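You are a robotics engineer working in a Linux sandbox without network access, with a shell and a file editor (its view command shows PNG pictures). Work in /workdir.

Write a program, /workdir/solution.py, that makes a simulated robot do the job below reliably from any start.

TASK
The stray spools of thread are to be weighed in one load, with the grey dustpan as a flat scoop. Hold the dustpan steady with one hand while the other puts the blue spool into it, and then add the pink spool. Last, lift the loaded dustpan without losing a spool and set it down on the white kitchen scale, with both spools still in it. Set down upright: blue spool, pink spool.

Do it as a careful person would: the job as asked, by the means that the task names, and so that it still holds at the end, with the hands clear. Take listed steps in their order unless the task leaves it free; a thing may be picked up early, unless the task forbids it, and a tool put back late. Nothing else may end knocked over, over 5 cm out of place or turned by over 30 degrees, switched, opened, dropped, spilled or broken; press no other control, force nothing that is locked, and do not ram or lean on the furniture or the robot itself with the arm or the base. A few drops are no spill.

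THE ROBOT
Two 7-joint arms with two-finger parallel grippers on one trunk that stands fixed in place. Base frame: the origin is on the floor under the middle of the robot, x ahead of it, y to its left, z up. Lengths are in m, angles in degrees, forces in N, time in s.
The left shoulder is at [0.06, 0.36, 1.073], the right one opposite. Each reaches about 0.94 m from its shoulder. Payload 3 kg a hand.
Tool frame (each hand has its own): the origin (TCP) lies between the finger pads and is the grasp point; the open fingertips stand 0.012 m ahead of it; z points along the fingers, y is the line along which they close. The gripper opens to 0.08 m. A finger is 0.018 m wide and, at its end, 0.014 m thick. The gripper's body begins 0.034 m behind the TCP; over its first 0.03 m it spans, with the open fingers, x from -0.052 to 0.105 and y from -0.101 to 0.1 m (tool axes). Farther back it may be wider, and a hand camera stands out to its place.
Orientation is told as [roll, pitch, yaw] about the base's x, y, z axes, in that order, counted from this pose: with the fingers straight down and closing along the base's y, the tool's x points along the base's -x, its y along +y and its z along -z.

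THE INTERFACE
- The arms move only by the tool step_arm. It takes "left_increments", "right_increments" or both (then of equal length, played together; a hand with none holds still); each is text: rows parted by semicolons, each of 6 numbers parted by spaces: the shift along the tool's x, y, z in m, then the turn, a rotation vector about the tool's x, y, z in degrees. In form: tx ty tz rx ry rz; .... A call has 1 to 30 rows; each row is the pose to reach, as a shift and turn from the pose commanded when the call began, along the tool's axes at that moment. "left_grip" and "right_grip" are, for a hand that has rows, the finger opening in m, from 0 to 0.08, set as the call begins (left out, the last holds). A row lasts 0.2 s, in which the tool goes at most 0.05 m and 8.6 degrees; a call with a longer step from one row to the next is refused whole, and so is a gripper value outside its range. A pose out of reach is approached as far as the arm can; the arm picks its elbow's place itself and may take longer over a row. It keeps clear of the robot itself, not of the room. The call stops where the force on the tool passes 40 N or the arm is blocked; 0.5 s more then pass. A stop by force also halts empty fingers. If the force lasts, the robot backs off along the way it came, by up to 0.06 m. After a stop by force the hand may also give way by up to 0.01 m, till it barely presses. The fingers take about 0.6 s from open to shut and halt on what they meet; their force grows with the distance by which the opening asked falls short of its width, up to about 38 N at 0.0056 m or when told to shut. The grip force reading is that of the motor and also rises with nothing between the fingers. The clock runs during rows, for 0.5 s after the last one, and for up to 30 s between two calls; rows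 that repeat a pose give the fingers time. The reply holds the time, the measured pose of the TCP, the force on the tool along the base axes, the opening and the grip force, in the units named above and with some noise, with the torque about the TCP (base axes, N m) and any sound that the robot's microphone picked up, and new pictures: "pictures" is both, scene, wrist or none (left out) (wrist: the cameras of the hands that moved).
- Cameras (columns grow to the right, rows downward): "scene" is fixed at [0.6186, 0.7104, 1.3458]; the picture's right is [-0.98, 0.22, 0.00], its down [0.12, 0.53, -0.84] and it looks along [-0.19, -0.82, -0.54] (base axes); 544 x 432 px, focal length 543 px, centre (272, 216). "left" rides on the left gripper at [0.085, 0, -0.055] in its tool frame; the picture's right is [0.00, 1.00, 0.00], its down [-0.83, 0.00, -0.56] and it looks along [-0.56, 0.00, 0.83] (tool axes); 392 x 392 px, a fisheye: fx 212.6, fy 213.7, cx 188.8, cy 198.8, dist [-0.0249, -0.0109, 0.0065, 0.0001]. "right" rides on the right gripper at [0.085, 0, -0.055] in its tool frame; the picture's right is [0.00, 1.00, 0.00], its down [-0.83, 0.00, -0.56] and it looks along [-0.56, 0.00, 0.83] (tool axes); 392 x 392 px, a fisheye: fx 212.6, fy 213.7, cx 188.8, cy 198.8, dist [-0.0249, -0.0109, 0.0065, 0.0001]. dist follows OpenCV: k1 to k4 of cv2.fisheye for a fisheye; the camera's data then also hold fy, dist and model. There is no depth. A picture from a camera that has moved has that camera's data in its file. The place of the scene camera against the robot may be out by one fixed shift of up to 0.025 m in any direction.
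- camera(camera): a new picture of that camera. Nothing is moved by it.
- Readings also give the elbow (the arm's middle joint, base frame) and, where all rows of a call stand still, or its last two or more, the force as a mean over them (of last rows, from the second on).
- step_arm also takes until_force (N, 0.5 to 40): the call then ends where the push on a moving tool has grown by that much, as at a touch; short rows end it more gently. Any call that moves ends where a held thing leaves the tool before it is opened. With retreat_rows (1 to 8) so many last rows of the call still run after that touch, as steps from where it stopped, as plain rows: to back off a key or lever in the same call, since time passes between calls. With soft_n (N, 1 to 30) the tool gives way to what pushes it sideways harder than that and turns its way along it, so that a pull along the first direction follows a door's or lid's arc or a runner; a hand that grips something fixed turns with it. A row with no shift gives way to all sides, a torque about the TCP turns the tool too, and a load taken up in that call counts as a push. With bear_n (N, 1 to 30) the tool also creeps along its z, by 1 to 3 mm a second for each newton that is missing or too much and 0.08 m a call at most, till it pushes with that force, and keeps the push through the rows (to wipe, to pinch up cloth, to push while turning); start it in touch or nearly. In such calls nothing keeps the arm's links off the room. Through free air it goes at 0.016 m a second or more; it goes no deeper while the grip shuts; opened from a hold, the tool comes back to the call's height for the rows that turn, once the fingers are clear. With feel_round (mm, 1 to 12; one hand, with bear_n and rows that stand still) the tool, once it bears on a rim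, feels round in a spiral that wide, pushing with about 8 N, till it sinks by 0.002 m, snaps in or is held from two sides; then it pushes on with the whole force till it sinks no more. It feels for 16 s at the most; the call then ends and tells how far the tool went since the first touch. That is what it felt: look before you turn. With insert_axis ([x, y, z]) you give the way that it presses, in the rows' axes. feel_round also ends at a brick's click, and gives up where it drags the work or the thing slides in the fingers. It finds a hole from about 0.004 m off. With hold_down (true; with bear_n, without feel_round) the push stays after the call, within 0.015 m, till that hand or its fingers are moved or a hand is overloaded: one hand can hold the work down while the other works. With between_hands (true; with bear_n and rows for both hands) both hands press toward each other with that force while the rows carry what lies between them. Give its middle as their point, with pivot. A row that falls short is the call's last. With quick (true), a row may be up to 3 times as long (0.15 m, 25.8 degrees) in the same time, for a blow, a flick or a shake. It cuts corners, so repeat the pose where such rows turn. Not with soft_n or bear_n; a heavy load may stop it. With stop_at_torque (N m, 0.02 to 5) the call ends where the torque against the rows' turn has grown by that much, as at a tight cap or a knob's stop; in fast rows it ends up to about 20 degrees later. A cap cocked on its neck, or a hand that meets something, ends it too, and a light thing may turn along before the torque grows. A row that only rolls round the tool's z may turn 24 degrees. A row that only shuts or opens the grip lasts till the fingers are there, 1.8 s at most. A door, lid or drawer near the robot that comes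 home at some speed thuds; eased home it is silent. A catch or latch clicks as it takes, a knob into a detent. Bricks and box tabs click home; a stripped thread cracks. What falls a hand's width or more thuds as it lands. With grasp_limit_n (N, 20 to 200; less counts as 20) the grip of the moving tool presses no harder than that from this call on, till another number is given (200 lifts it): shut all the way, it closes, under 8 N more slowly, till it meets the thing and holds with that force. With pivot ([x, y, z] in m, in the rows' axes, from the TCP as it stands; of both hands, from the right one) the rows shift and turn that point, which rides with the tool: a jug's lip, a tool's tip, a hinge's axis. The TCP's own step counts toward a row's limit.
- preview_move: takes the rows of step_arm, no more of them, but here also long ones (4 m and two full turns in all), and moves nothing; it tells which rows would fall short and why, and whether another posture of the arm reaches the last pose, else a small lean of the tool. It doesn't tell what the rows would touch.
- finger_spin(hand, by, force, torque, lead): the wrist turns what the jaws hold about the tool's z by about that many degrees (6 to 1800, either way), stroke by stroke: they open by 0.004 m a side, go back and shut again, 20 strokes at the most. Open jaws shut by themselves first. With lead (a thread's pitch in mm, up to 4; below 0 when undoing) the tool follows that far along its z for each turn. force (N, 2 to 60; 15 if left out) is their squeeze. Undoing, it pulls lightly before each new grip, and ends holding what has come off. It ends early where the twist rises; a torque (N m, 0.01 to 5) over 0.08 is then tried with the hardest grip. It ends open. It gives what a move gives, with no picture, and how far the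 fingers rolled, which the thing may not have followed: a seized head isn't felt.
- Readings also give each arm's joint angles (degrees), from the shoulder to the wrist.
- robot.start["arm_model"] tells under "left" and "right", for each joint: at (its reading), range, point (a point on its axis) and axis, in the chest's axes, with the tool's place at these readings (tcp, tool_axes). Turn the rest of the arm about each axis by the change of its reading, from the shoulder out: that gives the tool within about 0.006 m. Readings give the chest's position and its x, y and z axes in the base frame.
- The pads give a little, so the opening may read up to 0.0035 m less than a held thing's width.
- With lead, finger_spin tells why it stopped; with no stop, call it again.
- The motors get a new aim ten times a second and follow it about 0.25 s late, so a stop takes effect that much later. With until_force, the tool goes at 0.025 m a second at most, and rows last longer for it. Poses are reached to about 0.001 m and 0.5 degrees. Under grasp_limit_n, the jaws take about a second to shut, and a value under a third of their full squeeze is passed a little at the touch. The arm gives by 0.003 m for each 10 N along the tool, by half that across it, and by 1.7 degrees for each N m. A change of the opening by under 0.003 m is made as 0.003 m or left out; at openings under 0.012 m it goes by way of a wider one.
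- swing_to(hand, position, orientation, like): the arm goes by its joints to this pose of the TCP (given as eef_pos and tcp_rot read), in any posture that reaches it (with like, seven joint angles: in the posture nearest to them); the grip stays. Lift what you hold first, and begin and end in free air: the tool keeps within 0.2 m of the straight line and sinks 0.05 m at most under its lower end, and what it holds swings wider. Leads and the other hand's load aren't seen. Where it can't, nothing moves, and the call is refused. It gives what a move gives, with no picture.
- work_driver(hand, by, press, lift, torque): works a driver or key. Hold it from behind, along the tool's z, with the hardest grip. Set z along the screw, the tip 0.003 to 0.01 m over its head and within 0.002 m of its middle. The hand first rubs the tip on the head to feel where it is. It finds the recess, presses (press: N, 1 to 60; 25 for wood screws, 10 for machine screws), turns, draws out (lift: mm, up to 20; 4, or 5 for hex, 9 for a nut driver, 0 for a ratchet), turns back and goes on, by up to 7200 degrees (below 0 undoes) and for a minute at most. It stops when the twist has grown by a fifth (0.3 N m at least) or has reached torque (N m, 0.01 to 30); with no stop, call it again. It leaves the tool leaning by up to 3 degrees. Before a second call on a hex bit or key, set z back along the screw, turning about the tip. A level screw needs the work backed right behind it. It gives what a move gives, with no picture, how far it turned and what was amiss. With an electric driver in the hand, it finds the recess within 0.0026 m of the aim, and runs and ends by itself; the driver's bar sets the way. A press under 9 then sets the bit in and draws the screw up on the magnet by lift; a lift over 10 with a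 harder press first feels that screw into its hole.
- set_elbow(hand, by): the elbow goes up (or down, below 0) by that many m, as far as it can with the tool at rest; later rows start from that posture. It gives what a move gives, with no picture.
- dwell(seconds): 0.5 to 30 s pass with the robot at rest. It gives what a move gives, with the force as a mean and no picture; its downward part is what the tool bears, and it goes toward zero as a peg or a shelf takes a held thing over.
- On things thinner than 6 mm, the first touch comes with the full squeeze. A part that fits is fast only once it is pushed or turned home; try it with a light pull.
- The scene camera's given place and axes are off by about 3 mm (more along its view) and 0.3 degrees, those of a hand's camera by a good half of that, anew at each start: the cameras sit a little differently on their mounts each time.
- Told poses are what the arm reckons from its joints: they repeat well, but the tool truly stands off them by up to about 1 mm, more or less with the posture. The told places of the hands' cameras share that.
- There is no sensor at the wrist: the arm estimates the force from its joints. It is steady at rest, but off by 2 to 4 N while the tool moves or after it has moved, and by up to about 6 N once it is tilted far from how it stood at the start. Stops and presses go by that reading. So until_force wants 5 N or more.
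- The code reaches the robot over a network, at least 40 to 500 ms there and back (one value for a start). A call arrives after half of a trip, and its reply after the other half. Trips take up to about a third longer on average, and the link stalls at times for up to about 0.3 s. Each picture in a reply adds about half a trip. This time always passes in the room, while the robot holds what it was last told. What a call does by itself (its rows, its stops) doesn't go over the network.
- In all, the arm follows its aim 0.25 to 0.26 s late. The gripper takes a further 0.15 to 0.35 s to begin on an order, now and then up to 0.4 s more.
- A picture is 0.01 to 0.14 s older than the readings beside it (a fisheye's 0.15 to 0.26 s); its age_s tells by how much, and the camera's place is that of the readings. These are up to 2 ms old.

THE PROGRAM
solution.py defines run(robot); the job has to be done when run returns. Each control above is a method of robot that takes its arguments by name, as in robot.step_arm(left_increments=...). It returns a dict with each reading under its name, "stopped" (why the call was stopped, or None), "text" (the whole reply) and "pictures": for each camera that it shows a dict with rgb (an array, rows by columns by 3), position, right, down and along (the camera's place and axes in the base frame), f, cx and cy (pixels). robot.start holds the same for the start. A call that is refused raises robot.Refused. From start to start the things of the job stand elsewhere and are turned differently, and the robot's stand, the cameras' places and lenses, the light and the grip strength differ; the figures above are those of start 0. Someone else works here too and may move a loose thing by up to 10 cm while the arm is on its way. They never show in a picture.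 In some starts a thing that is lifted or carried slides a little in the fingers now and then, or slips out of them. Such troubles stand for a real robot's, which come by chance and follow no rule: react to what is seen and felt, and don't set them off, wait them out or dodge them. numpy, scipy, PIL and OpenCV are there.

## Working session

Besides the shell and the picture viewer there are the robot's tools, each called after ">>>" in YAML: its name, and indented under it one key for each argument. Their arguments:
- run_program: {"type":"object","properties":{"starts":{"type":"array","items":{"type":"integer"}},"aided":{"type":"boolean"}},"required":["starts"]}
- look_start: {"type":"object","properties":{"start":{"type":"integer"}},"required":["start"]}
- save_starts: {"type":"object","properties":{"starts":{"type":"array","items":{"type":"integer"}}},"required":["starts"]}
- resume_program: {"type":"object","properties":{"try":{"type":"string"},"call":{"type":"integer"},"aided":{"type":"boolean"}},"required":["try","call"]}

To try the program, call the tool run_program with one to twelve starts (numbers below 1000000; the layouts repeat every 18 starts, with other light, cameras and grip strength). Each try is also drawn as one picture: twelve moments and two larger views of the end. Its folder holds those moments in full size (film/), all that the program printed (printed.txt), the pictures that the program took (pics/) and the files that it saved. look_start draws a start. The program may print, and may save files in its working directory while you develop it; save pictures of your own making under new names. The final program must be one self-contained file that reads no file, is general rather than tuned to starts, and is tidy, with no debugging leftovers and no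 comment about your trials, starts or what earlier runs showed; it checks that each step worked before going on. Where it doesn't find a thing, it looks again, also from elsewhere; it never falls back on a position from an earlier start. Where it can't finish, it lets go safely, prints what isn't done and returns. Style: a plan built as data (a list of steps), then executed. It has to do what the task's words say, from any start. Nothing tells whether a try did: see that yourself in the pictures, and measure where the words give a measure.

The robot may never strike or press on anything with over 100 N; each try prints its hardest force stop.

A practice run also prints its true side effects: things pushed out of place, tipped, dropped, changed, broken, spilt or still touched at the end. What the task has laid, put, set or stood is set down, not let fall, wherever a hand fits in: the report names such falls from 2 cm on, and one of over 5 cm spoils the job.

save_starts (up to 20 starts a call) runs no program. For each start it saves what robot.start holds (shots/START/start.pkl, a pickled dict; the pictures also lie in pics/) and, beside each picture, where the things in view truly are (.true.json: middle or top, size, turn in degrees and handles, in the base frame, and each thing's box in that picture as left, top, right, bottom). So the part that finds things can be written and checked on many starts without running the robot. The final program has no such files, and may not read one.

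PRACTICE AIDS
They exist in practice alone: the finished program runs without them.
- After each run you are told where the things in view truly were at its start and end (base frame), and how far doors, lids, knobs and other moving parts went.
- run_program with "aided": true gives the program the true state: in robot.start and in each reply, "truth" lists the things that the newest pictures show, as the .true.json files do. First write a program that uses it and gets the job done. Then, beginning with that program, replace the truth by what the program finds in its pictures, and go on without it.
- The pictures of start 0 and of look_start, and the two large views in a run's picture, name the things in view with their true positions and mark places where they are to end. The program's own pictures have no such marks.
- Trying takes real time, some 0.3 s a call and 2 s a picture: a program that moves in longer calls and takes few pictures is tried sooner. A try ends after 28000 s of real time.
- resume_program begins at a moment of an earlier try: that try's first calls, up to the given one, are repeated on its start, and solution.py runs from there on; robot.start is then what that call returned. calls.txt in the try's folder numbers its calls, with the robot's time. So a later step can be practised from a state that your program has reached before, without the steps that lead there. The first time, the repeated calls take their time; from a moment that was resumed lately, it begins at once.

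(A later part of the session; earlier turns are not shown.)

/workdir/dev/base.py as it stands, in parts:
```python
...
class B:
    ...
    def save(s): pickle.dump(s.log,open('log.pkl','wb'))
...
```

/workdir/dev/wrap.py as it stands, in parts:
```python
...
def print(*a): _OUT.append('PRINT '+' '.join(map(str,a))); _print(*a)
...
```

>>> run_program:
  starts: [74,75,76,77,78,79,80,81,82,83,84,85]
  aided: false

```text
start 74: the program ran to its end; ended at 171 s after 110 calls; force stops 0; side effects: none; picture: runs/036_start74/film.png
truly, at the start (base frame, m): dustpan middle [0.48, 0.258, 0.772], turned -90.0 degrees; thread spool middle [0.468, -0.03, 0.761], turned 57.0 degrees; dustpan top [0.48, 0.22, 0.745], turned -90.0 degrees; thread spool middle [0.49, -0.223, 0.761], turned -109.0 degrees; kitchen scale pan top [0.763, -0.22, 0.758], turned -90.0 degrees; kitchen scale tare button middle [0.663, -0.285, 0.759], slid to -0.0 (shut 0.0, open 0.002); kitchen scale middle [0.745, -0.22, 0.749], turned -90.0 degrees; flat poly bag middle [0.822, 0.08, 0.742], its own corners [[0.636, 0.204, 0.744], [0.645, -0.055, 0.747], [1.018, -0.043, 0.74], [1.009, 0.217, 0.741]], 100% lying open
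truly, at the end (base frame, m): dustpan middle [0.741, -0.156, 0.79], turned -45.0 degrees; thread spool middle [0.819, -0.172, 0.783], turned 109.0 degrees; dustpan top [0.768, -0.183, 0.763], turned -45.0 degrees; thread spool middle [0.763, -0.23, 0.783], turned -18.0 degrees; kitchen scale pan top [0.763, -0.22, 0.758], turned -90.0 degrees; kitchen scale tare button middle [0.663, -0.285, 0.759], slid to -0.0 (shut 0.0, open 0.002); kitchen scale middle [0.745, -0.22, 0.749], turned -90.0 degrees; lot card middle [0.935, -0.18, 0.741], turned -93.0 degrees; lint roller middle [0.722, 0.473, 0.763], turned -69.0 degrees; flat poly bag middle [0.822, 0.08, 0.742], its own corners [[0.636, 0.204, 0.744], [0.645, -0.055, 0.747], [1.018, -0.043, 0.74], [1.009, 0.217, 0.74]], 100% lying open; ink pad middle [1.025, -0.335, 0.748], turned -90.0 degrees
truly, parts that move: kitchen scale tare button slides from 0 (shut) to 2 (open) mm: -0 at the start, -0 to -0 on the way, -0 at the end; sticky roll turns from 0 (shut) to 360 (open) degrees: -0 at the start, -0 to -0 on the way, -0 at the end
Done: the dustpan is on the scale with both spools upright in it.

start 75: the program ran to its end; ended at 190 s after 106 calls; force stops 0; side effects: none; picture: runs/036_start75/film.png
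truly, at the start (base frame, m): dustpan middle [0.48, 0.258, 0.772], turned -90.0 degrees; thread spool middle [0.471, -0.249, 0.761], turned 109.0 degrees; dustpan top [0.48, 0.22, 0.745], turned -90.0 degrees; thread spool middle [0.383, -0.092, 0.761], turned -165.0 degrees; kitchen scale pan top [0.763, -0.22, 0.758], turned -90.0 degrees; kitchen scale tare button middle [0.663, -0.285, 0.759], slid to -0.0 (shut 0.0, open 0.002); lint roller middle [0.721, 0.473, 0.763], turned -69.0 degrees; kitchen scale middle [0.745, -0.22, 0.749], turned -90.0 degrees; flat poly bag middle [0.822, 0.081, 0.742], its own corners [[0.636, 0.204, 0.744], [0.645, -0.055, 0.747], [1.018, -0.043, 0.74], [1.009, 0.217, 0.741]], 100% lying open; sticky roll middle [0.801, 0.503, 0.763], turned to -0.0 degrees (shut 0.0, open 360.0)
truly, at the end (base frame, m): dustpan middle [0.741, -0.157, 0.79], turned -40.0 degrees; thread spool middle [0.819, -0.167, 0.783], turned -173.0 degrees; dustpan top [0.77, -0.181, 0.763], turned -40.0 degrees; thread spool middle [0.77, -0.23, 0.783], turned 165.0 degrees; kitchen scale pan top [0.763, -0.22, 0.758], turned -90.0 degrees; kitchen scale tare button middle [0.663, -0.285, 0.759], slid to -0.0 (shut 0.0, open 0.002); kitchen scale middle [0.745, -0.22, 0.749], turned -90.0 degrees; lot card middle [0.935, -0.18, 0.741], turned -93.0 degrees; lint roller middle [0.721, 0.473, 0.763], turned -69.0 degrees; flat poly bag middle [0.822, 0.081, 0.742], its own corners [[0.636, 0.204, 0.744], [0.645, -0.055, 0.747], [1.018, -0.043, 0.74], [1.009, 0.217, 0.741]], 100% lying open; ink pad middle [1.025, -0.335, 0.748], turned -90.0 degrees
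truly, parts that move: kitchen scale tare button slides from 0 (shut) to 2 (open) mm: -0 at the start, -0 to -0 on the way, -0 at the end; sticky roll turns from 0 (shut) to 360 (open) degrees: -0 at the start, -0 to -0 on the way, -0 at the end
Done: the dustpan is on the scale with both spools upright in it.

start 76: the program ran to its end; ended at 196 s after 126 calls; force stops 0; side effects: none; picture: runs/036_start76/film.png
truly, at the start (base frame, m): dustpan middle [0.43, 0.308, 0.772], turned -90.0 degrees; thread spool middle [0.405, 0.046, 0.761], turned -172.0 degrees; dustpan top [0.43, 0.27, 0.745], turned -90.0 degrees; thread spool middle [0.459, -0.191, 0.761], turned -168.0 degrees; kitchen scale pan top [0.713, -0.17, 0.758], turned -90.0 degrees; kitchen scale tare button middle [0.613, -0.235, 0.759], slid to -0.0 (shut 0.0, open 0.002); kitchen scale middle [0.695, -0.17, 0.749], turned -90.0 degrees; lint roller middle [0.672, 0.523, 0.763], turned -69.0 degrees; flat poly bag middle [0.773, 0.13, 0.742], its own corners [[0.586, 0.254, 0.744], [0.595, -0.005, 0.747], [0.968, 0.007, 0.74], [0.959, 0.267, 0.741]], 100% lying open; sticky roll middle [0.752, 0.553, 0.763], turned to -0.0 degrees (shut 0.0, open 360.0); lot card middle [0.885, -0.13, 0.741], turned -93.0 degrees
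truly, at the end (base frame, m): dustpan middle [0.686, -0.168, 0.79], turned -5.0 degrees; thread spool middle [0.759, -0.134, 0.783], turned -122.0 degrees; dustpan top [0.724, -0.171, 0.763], turned -5.0 degrees; thread spool middle [0.75, -0.215, 0.783], turned -45.0 degrees; kitchen scale pan top [0.713, -0.17, 0.758], turned -90.0 degrees; kitchen scale tare button middle [0.613, -0.235, 0.759], slid to -0.0 (shut 0.0, open 0.002); kitchen scale middle [0.695, -0.17, 0.749], turned -90.0 degrees; lot card middle [0.885, -0.13, 0.741], turned -93.0 degrees; lint roller middle [0.672, 0.523, 0.763], turned -69.0 degrees; flat poly bag middle [0.773, 0.13, 0.742], its own corners [[0.586, 0.254, 0.744], [0.595, -0.005, 0.747], [0.968, 0.007, 0.74], [0.959, 0.267, 0.741]], 100% lying open; ink pad middle [0.975, -0.285, 0.748], turned -90.0 degrees; sticky roll middle [0.752, 0.553, 0.763], turned to -0.0 degrees (shut 0.0, open 360.0)
truly, parts that move: kitchen scale tare button slides from 0 (shut) to 2 (open) mm: -0 at the start, -0 to -0 on the way, -0 at the end; sticky roll turns from 0 (shut) to 360 (open) degrees: -0 at the start, -0 to -0 on the way, -0 at the end
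Done: the dustpan is on the scale with both spools upright in it.

start 77: the program ran to its end; ended at 202 s after 122 calls; force stops 0; side effects: none; picture: runs/036_start77/film.png
truly, at the start (base frame, m): dustpan middle [0.4, 0.344, 0.772], turned -92.0 degrees; thread spool middle [0.392, 0.115, 0.761], turned 155.0 degrees; dustpan top [0.399, 0.306, 0.745], turned -92.0 degrees; thread spool middle [0.556, -0.044, 0.761], turned 9.0 degrees; kitchen scale pan top [0.713, -0.27, 0.758], turned -90.0 degrees; lint roller middle [0.672, 0.423, 0.763], turned -69.0 degrees; sticky roll middle [0.752, 0.453, 0.763], turned to -0.0 degrees (shut 0.0, open 360.0); kitchen scale tare button middle [0.613, -0.335, 0.759], slid to -0.0 (shut 0.0, open 0.002); kitchen scale middle [0.695, -0.27, 0.749], turned -90.0 degrees; flat poly bag middle [0.772, 0.03, 0.742], its own corners [[0.586, 0.154, 0.744], [0.595, -0.105, 0.747], [0.968, -0.093, 0.74], [0.959, 0.167, 0.741]], 100% lying open
truly, at the end (base frame, m): dustpan middle [0.698, -0.208, 0.79], turned -50.0 degrees; thread spool middle [0.774, -0.23, 0.783], turned -177.0 degrees; dustpan top [0.722, -0.237, 0.763], turned -50.0 degrees; thread spool middle [0.713, -0.283, 0.783], turned 84.0 degrees; kitchen scale pan top [0.713, -0.27, 0.758], turned -90.0 degrees; kitchen scale tare button middle [0.613, -0.335, 0.759], slid to -0.0 (shut 0.0, open 0.002); kitchen scale middle [0.695, -0.27, 0.749], turned -90.0 degrees; lot card middle [0.885, -0.23, 0.741], turned -93.0 degrees; lint roller middle [0.672, 0.423, 0.763], turned -69.0 degrees; flat poly bag middle [0.772, 0.03, 0.742], its own corners [[0.586, 0.154, 0.744], [0.595, -0.105, 0.747], [0.968, -0.093, 0.74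], [0.959, 0.167, 0.74]], 100% lying open; sticky roll middle [0.752, 0.453, 0.763], turned to -0.0 degrees (shut 0.0, open 360.0); ink pad middle [0.975, -0.385, 0.748], turned -90.0 degrees
truly, parts that move: sticky roll turns from 0 (shut) to 360 (open) degrees: -0 at the start, -0 to -0 on the way, -0 at the end; kitchen scale tare button slides from 0 (shut) to 2 (open) mm: -0 at the start, -0 to -0 on the way, -0 at the end
Done: the dustpan is on the scale with both spools upright in it.

start 78: the program ran to its end; ended at 198 s after 121 calls; force stops 0; side effects: none; picture: runs/036_start78/film.png
truly, at the start (base frame, m): dustpan middle [0.38, 0.308, 0.772], turned -90.0 degrees; thread spool middle [0.414, 0.031, 0.761], turned 117.0 degrees; dustpan top [0.38, 0.27, 0.745], turned -90.0 degrees; thread spool middle [0.273, -0.053, 0.761], turned 1.0 degrees; kitchen scale pan top [0.663, -0.17, 0.758], turned -90.0 degrees; kitchen scale tare button middle [0.563, -0.235, 0.759], slid to -0.0 (shut 0.0, open 0.002); kitchen scale middle [0.645, -0.17, 0.749], turned -90.0 degrees; lint roller middle [0.622, 0.523, 0.763], turned -69.0 degrees; lot card middle [0.835, -0.13, 0.741], turned -93.0 degrees
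truly, at the end (base frame, m): dustpan middle [0.638, -0.169, 0.79], turned -5.0 degrees; thread spool middle [0.71, -0.133, 0.783], turned -122.0 degrees; dustpan top [0.676, -0.173, 0.763], turned -5.0 degrees; thread spool middle [0.704, -0.213, 0.783], turned 6.0 degrees; kitchen scale pan top [0.663, -0.17, 0.758], turned -90.0 degrees; kitchen scale tare button middle [0.563, -0.235, 0.759], slid to -0.0 (shut 0.0, open 0.002); kitchen scale middle [0.645, -0.17, 0.749], turned -90.0 degrees; lint roller middle [0.622, 0.523, 0.763], turned -69.0 degrees; lot card middle [0.835, -0.13, 0.741], turned -93.0 degrees; sticky roll middle [0.702, 0.553, 0.763], turned to -0.0 degrees (shut 0.0, open 360.0); flat poly bag middle [0.723, 0.13, 0.742], its own corners [[0.536, 0.254, 0.744], [0.545, -0.005, 0.747], [0.918, 0.007, 0.74], [0.909, 0.267, 0.741]], 100% lying open; ink pad middle [0.925, -0.285, 0.748], turned -90.0 degrees
truly, parts that move: kitchen scale tare button slides from 0 (shut) to 2 (open) mm: -0 at the start, -0 to -0 on the way, -0 at the end; sticky roll turns from 0 (shut) to 360 (open) degrees: -0 at the start, -0 to -0 on the way, -0 at the end
Done: the dustpan is on the scale with both spools upright in it.

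start 79: the program ran to its end; ended at 177 s after 106 calls; force stops 0; side effects: none; picture: runs/036_start79/film.png
truly, at the start (base frame, m): dustpan middle [0.48, 0.258, 0.772], turned -90.0 degrees; thread spool middle [0.458, -0.016, 0.761], turned 2.0 degrees; dustpan top [0.48, 0.22, 0.745], turned -90.0 degrees; thread spool middle [0.553, -0.291, 0.761], turned 24.0 degrees; kitchen scale pan top [0.763, -0.22, 0.758], turned -90.0 degrees; kitchen scale tare button middle [0.663, -0.285, 0.759], slid to -0.0 (shut 0.0, open 0.002); flat poly bag middle [0.822, 0.08, 0.742], its own corners [[0.636, 0.204, 0.744], [0.645, -0.055, 0.747], [1.018, -0.043, 0.74], [1.009, 0.217, 0.741]], 100% lying open; lint roller middle [0.722, 0.473, 0.763], turned -69.0 degrees; kitchen scale middle [0.745, -0.22, 0.749], turned -90.0 degrees; sticky roll middle [0.802, 0.503, 0.763], turned to -0.0 degrees (shut 0.0, open 360.0)
truly, at the end (base frame, m): dustpan middle [0.74, -0.16, 0.79], turned -40.0 degrees; thread spool middle [0.82, -0.173, 0.783], turned 72.0 degrees; dustpan top [0.77, -0.184, 0.763], turned -40.0 degrees; thread spool middle [0.768, -0.234, 0.783], turned 125.0 degrees; kitchen scale pan top [0.763, -0.22, 0.758], turned -90.0 degrees; kitchen scale tare button middle [0.663, -0.285, 0.759], slid to -0.0 (shut 0.0, open 0.002); kitchen scale middle [0.745, -0.22, 0.749], turned -90.0 degrees; lot card middle [0.935, -0.18, 0.741], turned -93.0 degrees; lint roller middle [0.722, 0.473, 0.763], turned -69.0 degrees; flat poly bag middle [0.822, 0.08, 0.742], its own corners [[0.636, 0.204, 0.744], [0.645, -0.055, 0.747], [1.018, -0.043, 0.74], [1.009, 0.217, 0.74]], 100% lying open; ink pad middle [1.025, -0.335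, 0.748], turned -90.0 degrees
truly, parts that move: kitchen scale tare button slides from 0 (shut) to 2 (open) mm: -0 at the start, -0 to -0 on the way, -0 at the end; sticky roll turns from 0 (shut) to 360 (open) degrees: -0 at the start, -0 to -0 on the way, -0 at the end
Done: the dustpan is on the scale with both spools upright in it.

start 80: the program ran to its end; ended at 238 s after 170 calls; force stops 0; side effects: none; picture: runs/036_start80/film.png
truly, at the start (base frame, m): dustpan middle [0.389, 0.117, 0.772], turned 97.0 degrees; thread spool middle [0.319, -0.109, 0.761], turned -158.0 degrees; dustpan top [0.385, 0.154, 0.745], turned 97.0 degrees; thread spool middle [0.312, -0.188, 0.761], turned 16.0 degrees; kitchen scale pan top [0.663, -0.27, 0.758], turned -90.0 degrees; kitchen scale tare button middle [0.563, -0.335, 0.759], slid to -0.0 (shut 0.0, open 0.002); kitchen scale middle [0.645, -0.27, 0.749], turned -90.0 degrees; flat poly bag middle [0.722, 0.03, 0.742], its own corners [[0.536, 0.154, 0.744], [0.545, -0.105, 0.747], [0.918, -0.093, 0.74], [0.909, 0.167, 0.741]], 100% lying open; lint roller middle [0.622, 0.423, 0.763], turned -69.0 degrees; sticky roll middle [0.702, 0.453, 0.763], turned to -0.0 degrees (shut 0.0, open 360.0)
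truly, at the end (base frame, m): dustpan middle [0.639, -0.244, 0.79], turned -4.0 degrees; thread spool middle [0.711, -0.207, 0.783], turned -72.0 degrees; dustpan top [0.677, -0.247, 0.763], turned -4.0 degrees; thread spool middle [0.705, -0.287, 0.783], turned 41.0 degrees; kitchen scale pan top [0.663, -0.27, 0.758], turned -90.0 degrees; kitchen scale tare button middle [0.563, -0.335, 0.759], slid to -0.0 (shut 0.0, open 0.002); kitchen scale middle [0.645, -0.27, 0.749], turned -90.0 degrees; lint roller middle [0.622, 0.423, 0.763], turned -69.0 degrees; lot card middle [0.835, -0.23, 0.741], turned -93.0 degrees; sticky roll middle [0.702, 0.453, 0.763], turned to -0.0 degrees (shut 0.0, open 360.0); flat poly bag middle [0.722, 0.031, 0.742], its own corners [[0.536, 0.154, 0.743], [0.545, -0.105, 0.747], [0.918, -0.093, 0.74], [0.909, 0.167, 0.74]], 100% lying open; ink pad middle [0.925, -0.385, 0.748], turned -90.0 degrees
truly, parts that move: kitchen scale tare button slides from 0 (shut) to 2 (open) mm: -0 at the start, -0 to -0 on the way, -0 at the end; sticky roll turns from 0 (shut) to 360 (open) degrees: -0 at the start, -0 to -0 on the way, -0 at the end
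Done: the dustpan is on the scale with both spools upright in it.

start 81: the program ran to its end; ended at 210 s after 120 calls; force stops 0; side effects: none; picture: runs/036_start81/film.png
truly, at the start (base frame, m): dustpan middle [0.38, 0.308, 0.772], turned -90.0 degrees; thread spool middle [0.409, -0.077, 0.761], turned 60.0 degrees; dustpan top [0.38, 0.27, 0.745], turned -90.0 degrees; thread spool middle [0.365, -0.215, 0.761], turned 156.0 degrees; kitchen scale pan top [0.663, -0.17, 0.758], turned -90.0 degrees; kitchen scale tare button middle [0.563, -0.235, 0.759], slid to -0.0 (shut 0.0, open 0.002); kitchen scale middle [0.645, -0.17, 0.749], turned -90.0 degrees; flat poly bag middle [0.722, 0.131, 0.742], its own corners [[0.536, 0.254, 0.744], [0.545, -0.005, 0.747], [0.918, 0.007, 0.74], [0.909, 0.267, 0.741]], 100% lying open; lot card middle [0.835, -0.13, 0.741], turned -93.0 degrees; lint roller middle [0.621, 0.523, 0.763], turned -69.0 degrees; sticky roll middle [0.701, 0.553, 0.763], turned to -0.0 degrees (shut 0.0, open 360.0); ink pad middle [0.925, -0.285, 0.748], turned -90.0 degrees; rubber stamp middle [0.965, -0.175, 0.779], turned -82.0 degrees
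truly, at the end (base frame, m): dustpan middle [0.638, -0.169, 0.79], turned -5.0 degrees; thread spool middle [0.706, -0.132, 0.783], turned 166.0 degrees; dustpan top [0.675, -0.173, 0.763], turned -5.0 degrees; thread spool middle [0.7, -0.212, 0.783], turned -86.0 degrees; kitchen scale pan top [0.663, -0.17, 0.758], turned -90.0 degrees; kitchen scale tare button middle [0.563, -0.235, 0.759], slid to -0.0 (shut 0.0, open 0.002); kitchen scale middle [0.645, -0.17, 0.749], turned -90.0 degrees; lint roller middle [0.621, 0.523, 0.763], turned -69.0 degrees; lot card middle [0.835, -0.13, 0.741], turned -93.0 degrees; sticky roll middle [0.701, 0.553, 0.763], turned to -0.0 degrees (shut 0.0, open 360.0); flat poly bag middle [0.722, 0.131, 0.742], its own corners [[0.536, 0.254, 0.744], [0.545, -0.005, 0.747], [0.918, 0.007, 0.74], [0.909, 0.267, 0.741]], 100% lying open; ink pad middle [0.925, -0.285, 0.748], turned -90.0 degrees
truly, parts that move: kitchen scale tare button slides from 0 (shut) to 2 (open) mm: -0 at the start, -0 to -0 on the way, -0 at the end; sticky roll turns from 0 (shut) to 360 (open) degrees: -0 at the start, -0 to -0 on the way, -0 at the end
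Done: the dustpan is on the scale with both spools upright in it.

start 82: the program ran to its end; ended at 253 s after 166 calls; force stops 0; side effects: none; picture: runs/036_start82/film.png
truly, at the start (base frame, m): dustpan middle [0.351, 0.168, 0.772], turned 102.0 degrees; thread spool middle [0.429, -0.154, 0.761], turned -5.0 degrees; dustpan top [0.343, 0.205, 0.745], turned 102.0 degrees; thread spool middle [0.297, -0.199, 0.761], turned 130.0 degrees; kitchen scale pan top [0.663, -0.22, 0.758], turned -90.0 degrees; kitchen scale tare button middle [0.563, -0.285, 0.759], slid to -0.0 (shut 0.0, open 0.002); kitchen scale middle [0.645, -0.22, 0.749], turned -90.0 degrees; flat poly bag middle [0.722, 0.08, 0.742], its own corners [[0.536, 0.204, 0.744], [0.545, -0.055, 0.747], [0.918, -0.043, 0.74], [0.909, 0.217, 0.741]], 100% lying open; lot card middle [0.835, -0.18, 0.741], turned -93.0 degrees
truly, at the end (base frame, m): dustpan middle [0.64, -0.221, 0.79], turned -5.0 degrees; thread spool middle [0.71, -0.185, 0.783], turned 59.0 degrees; dustpan top [0.678, -0.224, 0.763], turned -5.0 degrees; thread spool middle [0.705, -0.266, 0.783], turned 146.0 degrees; kitchen scale pan top [0.663, -0.22, 0.758], turned -90.0 degrees; kitchen scale tare button middle [0.563, -0.285, 0.759], slid to -0.0 (shut 0.0, open 0.002); kitchen scale middle [0.645, -0.22, 0.749], turned -90.0 degrees; lint roller middle [0.622, 0.473, 0.763], turned -69.0 degrees; lot card middle [0.835, -0.18, 0.741], turned -93.0 degrees; sticky roll middle [0.702, 0.503, 0.763], turned to -0.0 degrees (shut 0.0, open 360.0); flat poly bag middle [0.723, 0.08, 0.742], its own corners [[0.536, 0.204, 0.743], [0.545, -0.055, 0.747], [0.918, -0.043, 0.74],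 [0.909, 0.217, 0.74]], 100% lying open; ink pad middle [0.925, -0.335, 0.748], turned -90.0 degrees
truly, parts that move: kitchen scale tare button slides from 0 (shut) to 2 (open) mm: -0 at the start, -0 to -0 on the way, -0 at the end; sticky roll turns from 0 (shut) to 360 (open) degrees: -0 at the start, -0 to -0 on the way, -0 at the end
Done: the dustpan is on the scale with both spools upright in it.

start 83: the program ran to its end; ended at 179 s after 120 calls; force stops 0; side effects: none; picture: runs/036_start83/film.png
truly, at the start (base frame, m): dustpan middle [0.385, 0.229, 0.772], turned -89.0 degrees; thread spool middle [0.496, -0.118, 0.761], turned -112.0 degrees; dustpan top [0.386, 0.191, 0.745], turned -89.0 degrees; thread spool middle [0.547, -0.011, 0.761], turned 90.0 degrees; kitchen scale pan top [0.713, -0.22, 0.758], turned -90.0 degrees; kitchen scale tare button middle [0.613, -0.285, 0.759], slid to -0.0 (shut 0.0, open 0.002); kitchen scale middle [0.695, -0.22, 0.749], turned -90.0 degrees; lint roller middle [0.672, 0.473, 0.763], turned -69.0 degrees; flat poly bag middle [0.772, 0.08, 0.742], its own corners [[0.586, 0.204, 0.744], [0.595, -0.055, 0.747], [0.968, -0.043, 0.74], [0.959, 0.217, 0.741]], 100% lying open; lot card middle [0.885, -0.18, 0.741], turned -93.0 degrees
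truly, at the end (base frame, m): dustpan middle [0.687, -0.2, 0.79], turned -5.0 degrees; thread spool middle [0.756, -0.163, 0.783], turned 23.0 degrees; dustpan top [0.725, -0.203, 0.763], turned -5.0 degrees; thread spool middle [0.753, -0.244, 0.783], turned -162.0 degrees; kitchen scale pan top [0.713, -0.22, 0.758], turned -90.0 degrees; kitchen scale tare button middle [0.613, -0.285, 0.759], slid to -0.0 (shut 0.0, open 0.002); kitchen scale middle [0.695, -0.22, 0.749], turned -90.0 degrees; lint roller middle [0.672, 0.473, 0.763], turned -69.0 degrees; lot card middle [0.885, -0.18, 0.741], turned -93.0 degrees; flat poly bag middle [0.772, 0.08, 0.742], its own corners [[0.586, 0.204, 0.744], [0.595, -0.055, 0.747], [0.968, -0.043, 0.74], [0.959, 0.217, 0.741]], 100% lying open; sticky roll middle [0.752, 0.503, 0.763], turned to -0.0 degrees (shut 0.0, open 360.0); ink pad middle [0.975, -0.335, 0.748], turned -90.0 degrees
truly, parts that move: kitchen scale tare button slides from 0 (shut) to 2 (open) mm: -0 at the start, -0 to -0 on the way, -0 at the end; sticky roll turns from 0 (shut) to 360 (open) degrees: -0 at the start, -0 to -0 on the way, -0 at the end
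Done: the dustpan is on the scale with both spools upright in it.

start 84: the program ran to its end; ended at 200 s after 125 calls; force stops 0; side effects: none; picture: runs/036_start84/film.png
truly, at the start (base frame, m): dustpan middle [0.358, 0.371, 0.772], turned -88.0 degrees; thread spool middle [0.325, -0.26, 0.761], turned 24.0 degrees; dustpan top [0.359, 0.333, 0.745], turned -88.0 degrees; thread spool middle [0.381, 0.099, 0.761], turned -3.0 degrees; kitchen scale pan top [0.663, -0.17, 0.758], turned -90.0 degrees; kitchen scale middle [0.645, -0.17, 0.749], turned -90.0 degrees; kitchen scale tare button middle [0.563, -0.235, 0.759], slid to -0.0 (shut 0.0, open 0.002); lot card middle [0.835, -0.13, 0.741], turned -93.0 degrees; lint roller middle [0.621, 0.523, 0.763], turned -69.0 degrees; flat poly bag middle [0.722, 0.131, 0.742], its own corners [[0.536, 0.254, 0.744], [0.545, -0.005, 0.747], [0.918, 0.007, 0.74], [0.909, 0.267, 0.741]], 100% lying open; lid middle [0.965, -0.06, 0.796], turned -90.0 degrees; ink pad middle [0.925, -0.285, 0.748], turned -90.0 degrees; rubber stamp middle [0.965, -0.175, 0.779], turned -82.0 degrees; button tub middle [0.965, -0.06, 0.769], turned -90.0 degrees; sticky roll middle [0.701, 0.553, 0.763], turned to -0.0 degrees (shut 0.0, open 360.0)
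truly, at the end (base frame, m): dustpan middle [0.637, -0.167, 0.79], turned -5.0 degrees; thread spool middle [0.709, -0.134, 0.783], turned -21.0 degrees; dustpan top [0.675, -0.17, 0.763], turned -5.0 degrees; thread spool middle [0.703, -0.213, 0.783], turned 94.0 degrees; kitchen scale pan top [0.663, -0.17, 0.758], turned -90.0 degrees; kitchen scale tare button middle [0.563, -0.235, 0.759], slid to -0.0 (shut 0.0, open 0.002); kitchen scale middle [0.645, -0.17, 0.749], turned -90.0 degrees; lint roller middle [0.621, 0.523, 0.763], turned -69.0 degrees; lot card middle [0.835, -0.13, 0.741], turned -93.0 degrees; sticky roll middle [0.701, 0.553, 0.763], turned to -0.0 degrees (shut 0.0, open 360.0); flat poly bag middle [0.722, 0.131, 0.742], its own corners [[0.536, 0.254, 0.744], [0.545, -0.005, 0.747], [0.918, 0.007, 0.74], [0.909, 0.267, 0.741]], 100% lying open; ink pad middle [0.925, -0.285, 0.748], turned -90.0 degrees
truly, parts that move: kitchen scale tare button slides from 0 (shut) to 2 (open) mm: -0 at the start, -0 to -0 on the way, -0 at the end; sticky roll turns from 0 (shut) to 360 (open) degrees: -0 at the start, -0 to -0 on the way, -0 at the end
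Done: the dustpan is on the scale with both spools upright in it.

start 85: the program ran to its end; ended at 190 s after 125 calls; force stops 0; side effects: none; picture: runs/036_start85/film.png
truly, at the start (base frame, m): dustpan middle [0.433, 0.094, 0.772], turned -90.0 degrees; thread spool middle [0.371, -0.296, 0.761], turned -77.0 degrees; dustpan top [0.433, 0.056, 0.745], turned -90.0 degrees; thread spool middle [0.429, -0.186, 0.761], turned -168.0 degrees; kitchen scale pan top [0.713, -0.27, 0.758], turned -90.0 degrees; kitchen scale tare button middle [0.613, -0.335, 0.759], slid to -0.0 (shut 0.0, open 0.002); kitchen scale middle [0.695, -0.27, 0.749], turned -90.0 degrees; flat poly bag middle [0.772, 0.03, 0.742], its own corners [[0.586, 0.154, 0.744], [0.595, -0.105, 0.747], [0.968, -0.093, 0.74], [0.959, 0.167, 0.741]], 100% lying open; lint roller middle [0.672, 0.423, 0.763], turned -69.0 degrees; lot card middle [0.885, -0.23, 0.741], turned -93.0 degrees
truly, at the end (base frame, m): dustpan middle [0.694, -0.213, 0.79], turned -40.0 degrees; thread spool middle [0.777, -0.223, 0.783], turned 23.0 degrees; dustpan top [0.723, -0.237, 0.763], turned -40.0 degrees; thread spool middle [0.723, -0.286, 0.783], turned -86.0 degrees; kitchen scale pan top [0.713, -0.27, 0.758], turned -90.0 degrees; kitchen scale tare button middle [0.613, -0.335, 0.759], slid to -0.0 (shut 0.0, open 0.002); kitchen scale middle [0.695, -0.27, 0.749], turned -90.0 degrees; lot card middle [0.885, -0.23, 0.741], turned -93.0 degrees; lint roller middle [0.672, 0.423, 0.763], turned -69.0 degrees; flat poly bag middle [0.772, 0.03, 0.742], its own corners [[0.586, 0.154, 0.744], [0.595, -0.105, 0.747], [0.968, -0.093, 0.74], [0.959, 0.167, 0.74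]], 100% lying open; ink pad middle [0.975, -0.385, 0.748], turned -90.0 degrees; sticky roll middle [0.752, 0.453, 0.763], turned to -0.0 degrees (shut 0.0, open 360.0)
truly, parts that move: kitchen scale tare button slides from 0 (shut) to 2 (open) mm: -0 at the start, -0 to -0 on the way, -0 at the end; sticky roll turns from 0 (shut) to 360 (open) degrees: -0 at the start, -0 to -0 on the way, -0 at the end
Trouble: the left hand met something on its way down to the handle.
Done: the dustpan is on the scale with both spools upright in it.
```

```bash
cd /workdir && cmp solution.py dev/final_v5.py && echo same && wc -l solution.py && ls runs | tail -15 && ls runs/036_start85
```

```text
same
1239 solution.py
035_start12
035_start16
035_start3
036_start74
036_start75
036_start76
036_start77
036_start78
036_start79
036_start80
036_start81
036_start82
036_start83
036_start84
036_start85
calls.txt
film
film.png
pics
printed.txt
solution.py
```

View /workdir/runs/036_start85/film.png

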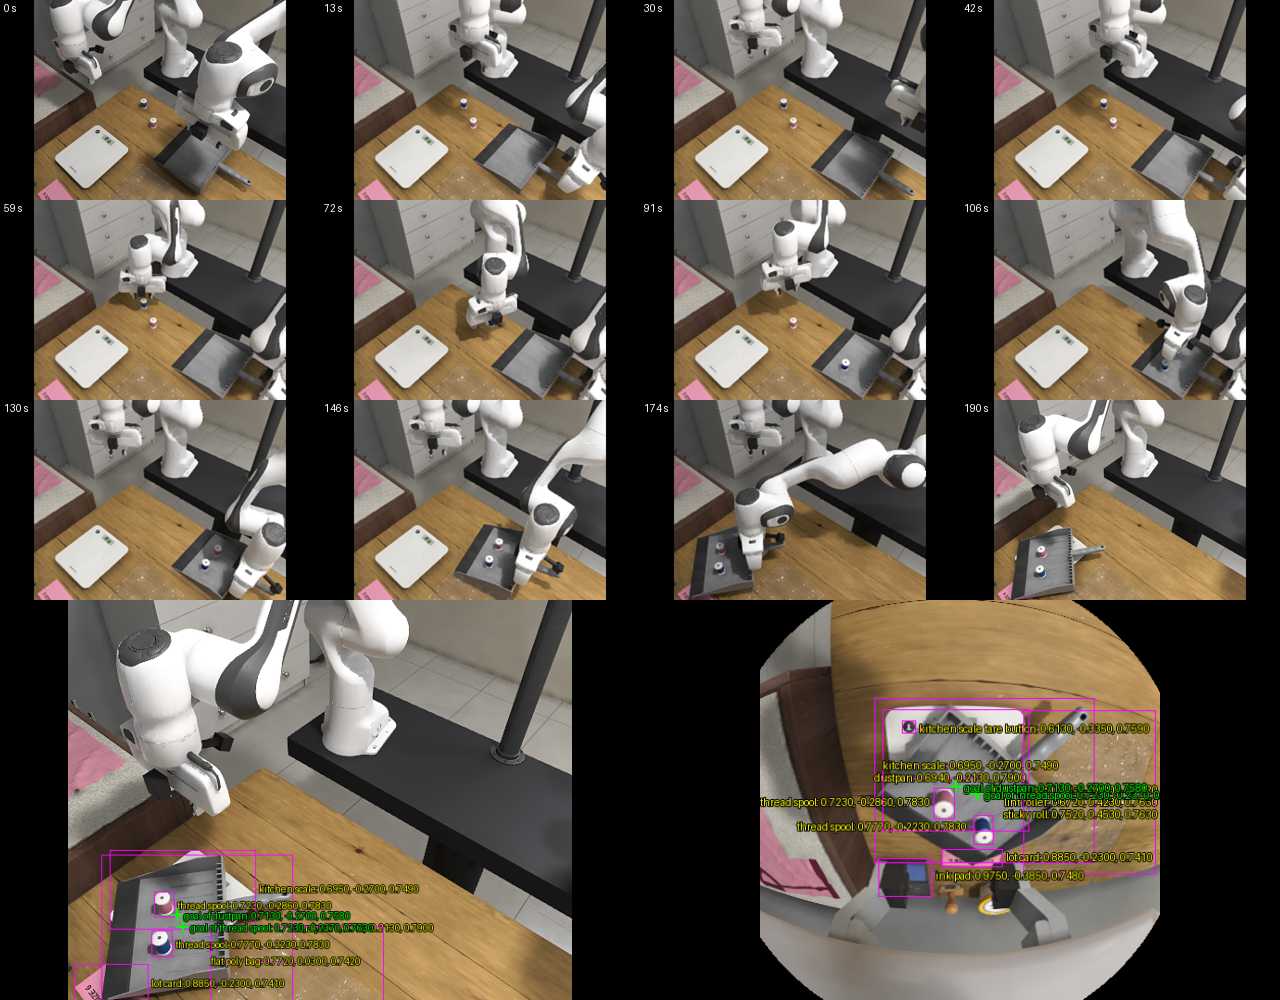

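```bash
cd /workdir && cat runs/036_start85/printed.txt; echo ----; head -30 runs/036_start85/calls.txt | cut -c1-260; ls runs/036_start85/pics | head -40; ls runs/036_start85/film
```

```text
Trouble: the left hand met something on its way down to the handle.
Done: the dustpan is on the scale with both spools upright in it.
----
1 1.7 s swing_to
2 1.8 s camera
3 3.6 s swing_to
4 3.7 s camera
5 7.2 s step_arm
6 9.8 s swing_to
7 10.0 s camera
8 12.9 s step_arm
9 13.0 s camera
10 14.7 s dwell
11 14.8 s camera
12 18.7 s step_arm
13 19.9 s step_arm
14 22.3 s swing_to
15 24.7 s step_arm
16 25.9 s step_arm
17 28.6 s swing_to
18 30.4 s swing_to
19 30.5 s camera
20 33.0 s swing_to
21 33.1 s camera
22 36.4 s step_arm
23 39.2 s swing_to
24 39.3 s camera
25 42.3 s step_arm
26 42.4 s camera
27 44.1 s dwell
28 44.2 s camera
29 48.7 s step_arm
30 50.5 s step_arm
000_left.json
000_left.png
000_right.json
000_right.png
000_scene.json
000_scene.png
002_left.json
002_left.png
004_right.json
004_right.png
008_left.json
008_left.png
011_left.json
011_left.png
013_left.json
013_left.png
024_left.json
024_left.png
026_right.json
026_right.png
030_left.json
030_left.png
033_left.json
033_left.png
035_left.json
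035_left.png
040_right.json
040_right.png
044_right.json
044_right.png
046_right.json
046_right.png
049_right.json
049_right.png
061_right.json
061_right.png
065_right.json
065_right.png
069_right.json
069_right.png
00_0s.png
01_13s.png
02_30s.png
03_42s.png
04_59s.png
05_72s.png
06_91s.png
07_106s.png
08_130s.png
09_146s.png
10_174s.png
11_190s.png
```

View /workdir/runs/036_start80/film.png

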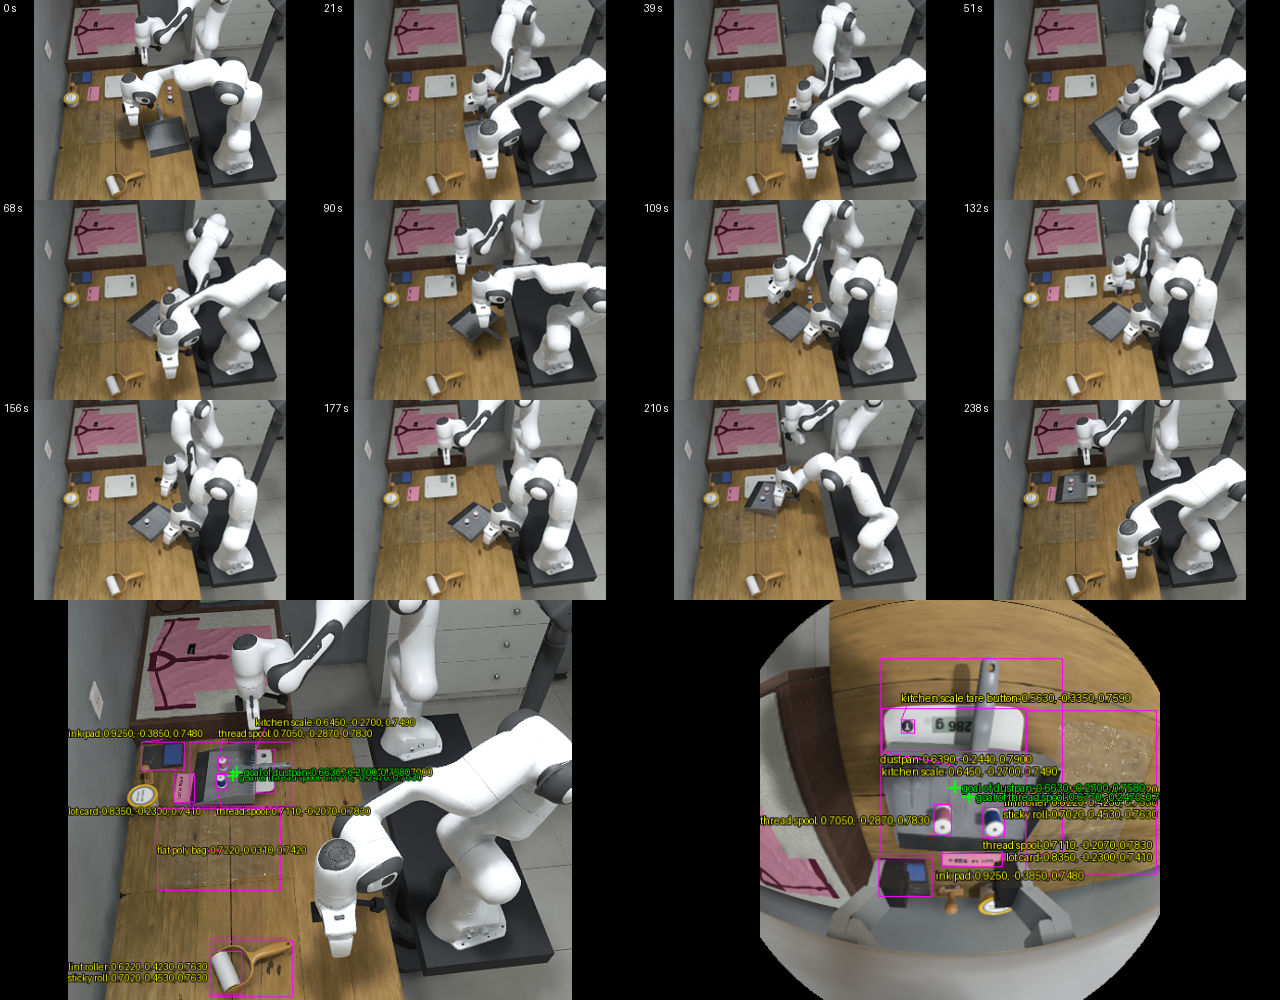

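```bash
cd /workdir && python3 -c "
from PIL import Image
d='runs/036_start85/'
ims=[Image.open(d+'pics/'+n+'.png').convert('RGB') for n in ['008_left','011_left','013_left','024_left']]
fs=[Image.open(d+'film/'+n+'.png').convert('RGB') for n in ['00_0s','01_13s','02_30s']]
W=max(sum(i.width for i in ims),sum(i.width for i in fs));H=ims[0].height+fs[0].height
o=Image.new('RGB',(W,H));x=0
for i in ims: o.paste(i,(x,0));x+=i.width
x=0
for i in fs: o.paste(i,(x,ims[0].height));x+=i.width
o.save('/tmp/s85.png');print(o.size)"; grep -n "met something" -B25 -A12 solution.py | sed -n 1,140p
```

```text
(1920, 792)
911-        """Set down whatever is held, open the hands and take them away."""
912-        for hand in (LOADER, HOLDER):
913-            pose = self.arms.pose(hand)
914-            if self.holds(hand):
915-                if self.held[hand] != "dustpan":
916-                    self.arms.feel(hand, raised(pose, TABLE + LYING_GRIP_HEIGHT - pose[2]))
917-                elif self.pan_in_hand is not None:
918-                    self.arms.feel(hand, lift_pose(resting(self.pan, self.scale)))
919-                self.release(hand, self.arms.opening(hand) + 0.026)
920-            self.arms.rise(hand)
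921-            self.release(hand, WIDE)
922-            self.park(hand)
923-        self.pan_in_hand = None
924-
925-    # The dustpan
926-
927-    def straddle_handle(self, hand, grip_pose):
928-        """Bring the open fingers down on both sides of the handle."""
929-        def poses_for():
930-            lookout = eased(hand, combined(resting(self.pan, None), [-0.05, 0, 0.23, 0, 0, 0]))
931-            return lookout, raised(grip_pose(self.pan), 0.07), self.pan
932-
933-        self.arms.grip(hand, PAN_OPENING)
934-        self.approach(hand, poses_for, self.see_pan)
935-        if not self.arms.feel(hand, grip_pose(self.pan)):
936:            raise Trouble(f"the {hand} hand met something on its way down to the handle")
937-
938-    def hold_pan(self):
939-        self.straddle_handle(HOLDER, steady_pose)
940-        self.close_on(HOLDER, "dustpan")
941-        self.check_pan(pan_lookout(self.pan))
942-
943-    def grip_to_lift(self, hand):
944-        """Slide the open fingers along the handle to the back wall, shut them and note how the dustpan sits."""
945-        self.release(hand, PAN_OPENING)
946-        self.pan_in_hand = None
947-        if not all(self.arms.feel(hand, lift_pose(self.pan, back)) for back in (0.013, -0.004)):
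948:            raise Trouble(f"the {hand} hand met something along the handle")
949-        self.close_on(hand, "dustpan")
950-        hand_pose, views = self.arms.pose(hand), [self.arms.look(hand)]
951-        self.carried_to(combined(hand_pose, inverse(LIFT_GRIP)))
952-        seen = fit(views, outline_score(PAN), self.pan, (0.006, 0.006, 0.005, 3, 3, 3), 8, HANDLE_ROOT)
953-        if outline_quality(views, PAN, seen)[0] < 0.7:
954-            raise Trouble("the dustpan doesn't sit in the hand as it should")
955-        self.pan_in_hand = combined(inverse(hand_pose), seen)
956-
957-    def sag(self, hand):
958-        """How far the dustpan's lowest corner has sunk in the hand since it was gripped."""
959-        gripped, views = combined(self.arms.pose(hand), self.pan_in_hand), [self.arms.look(hand)]
960-        slides = [(0, 0, -down, 0, droop, 0) for down, droop in ((0, 0), (0, 5), (0, 10), (0.009, 2), (0.018, 2))]
```

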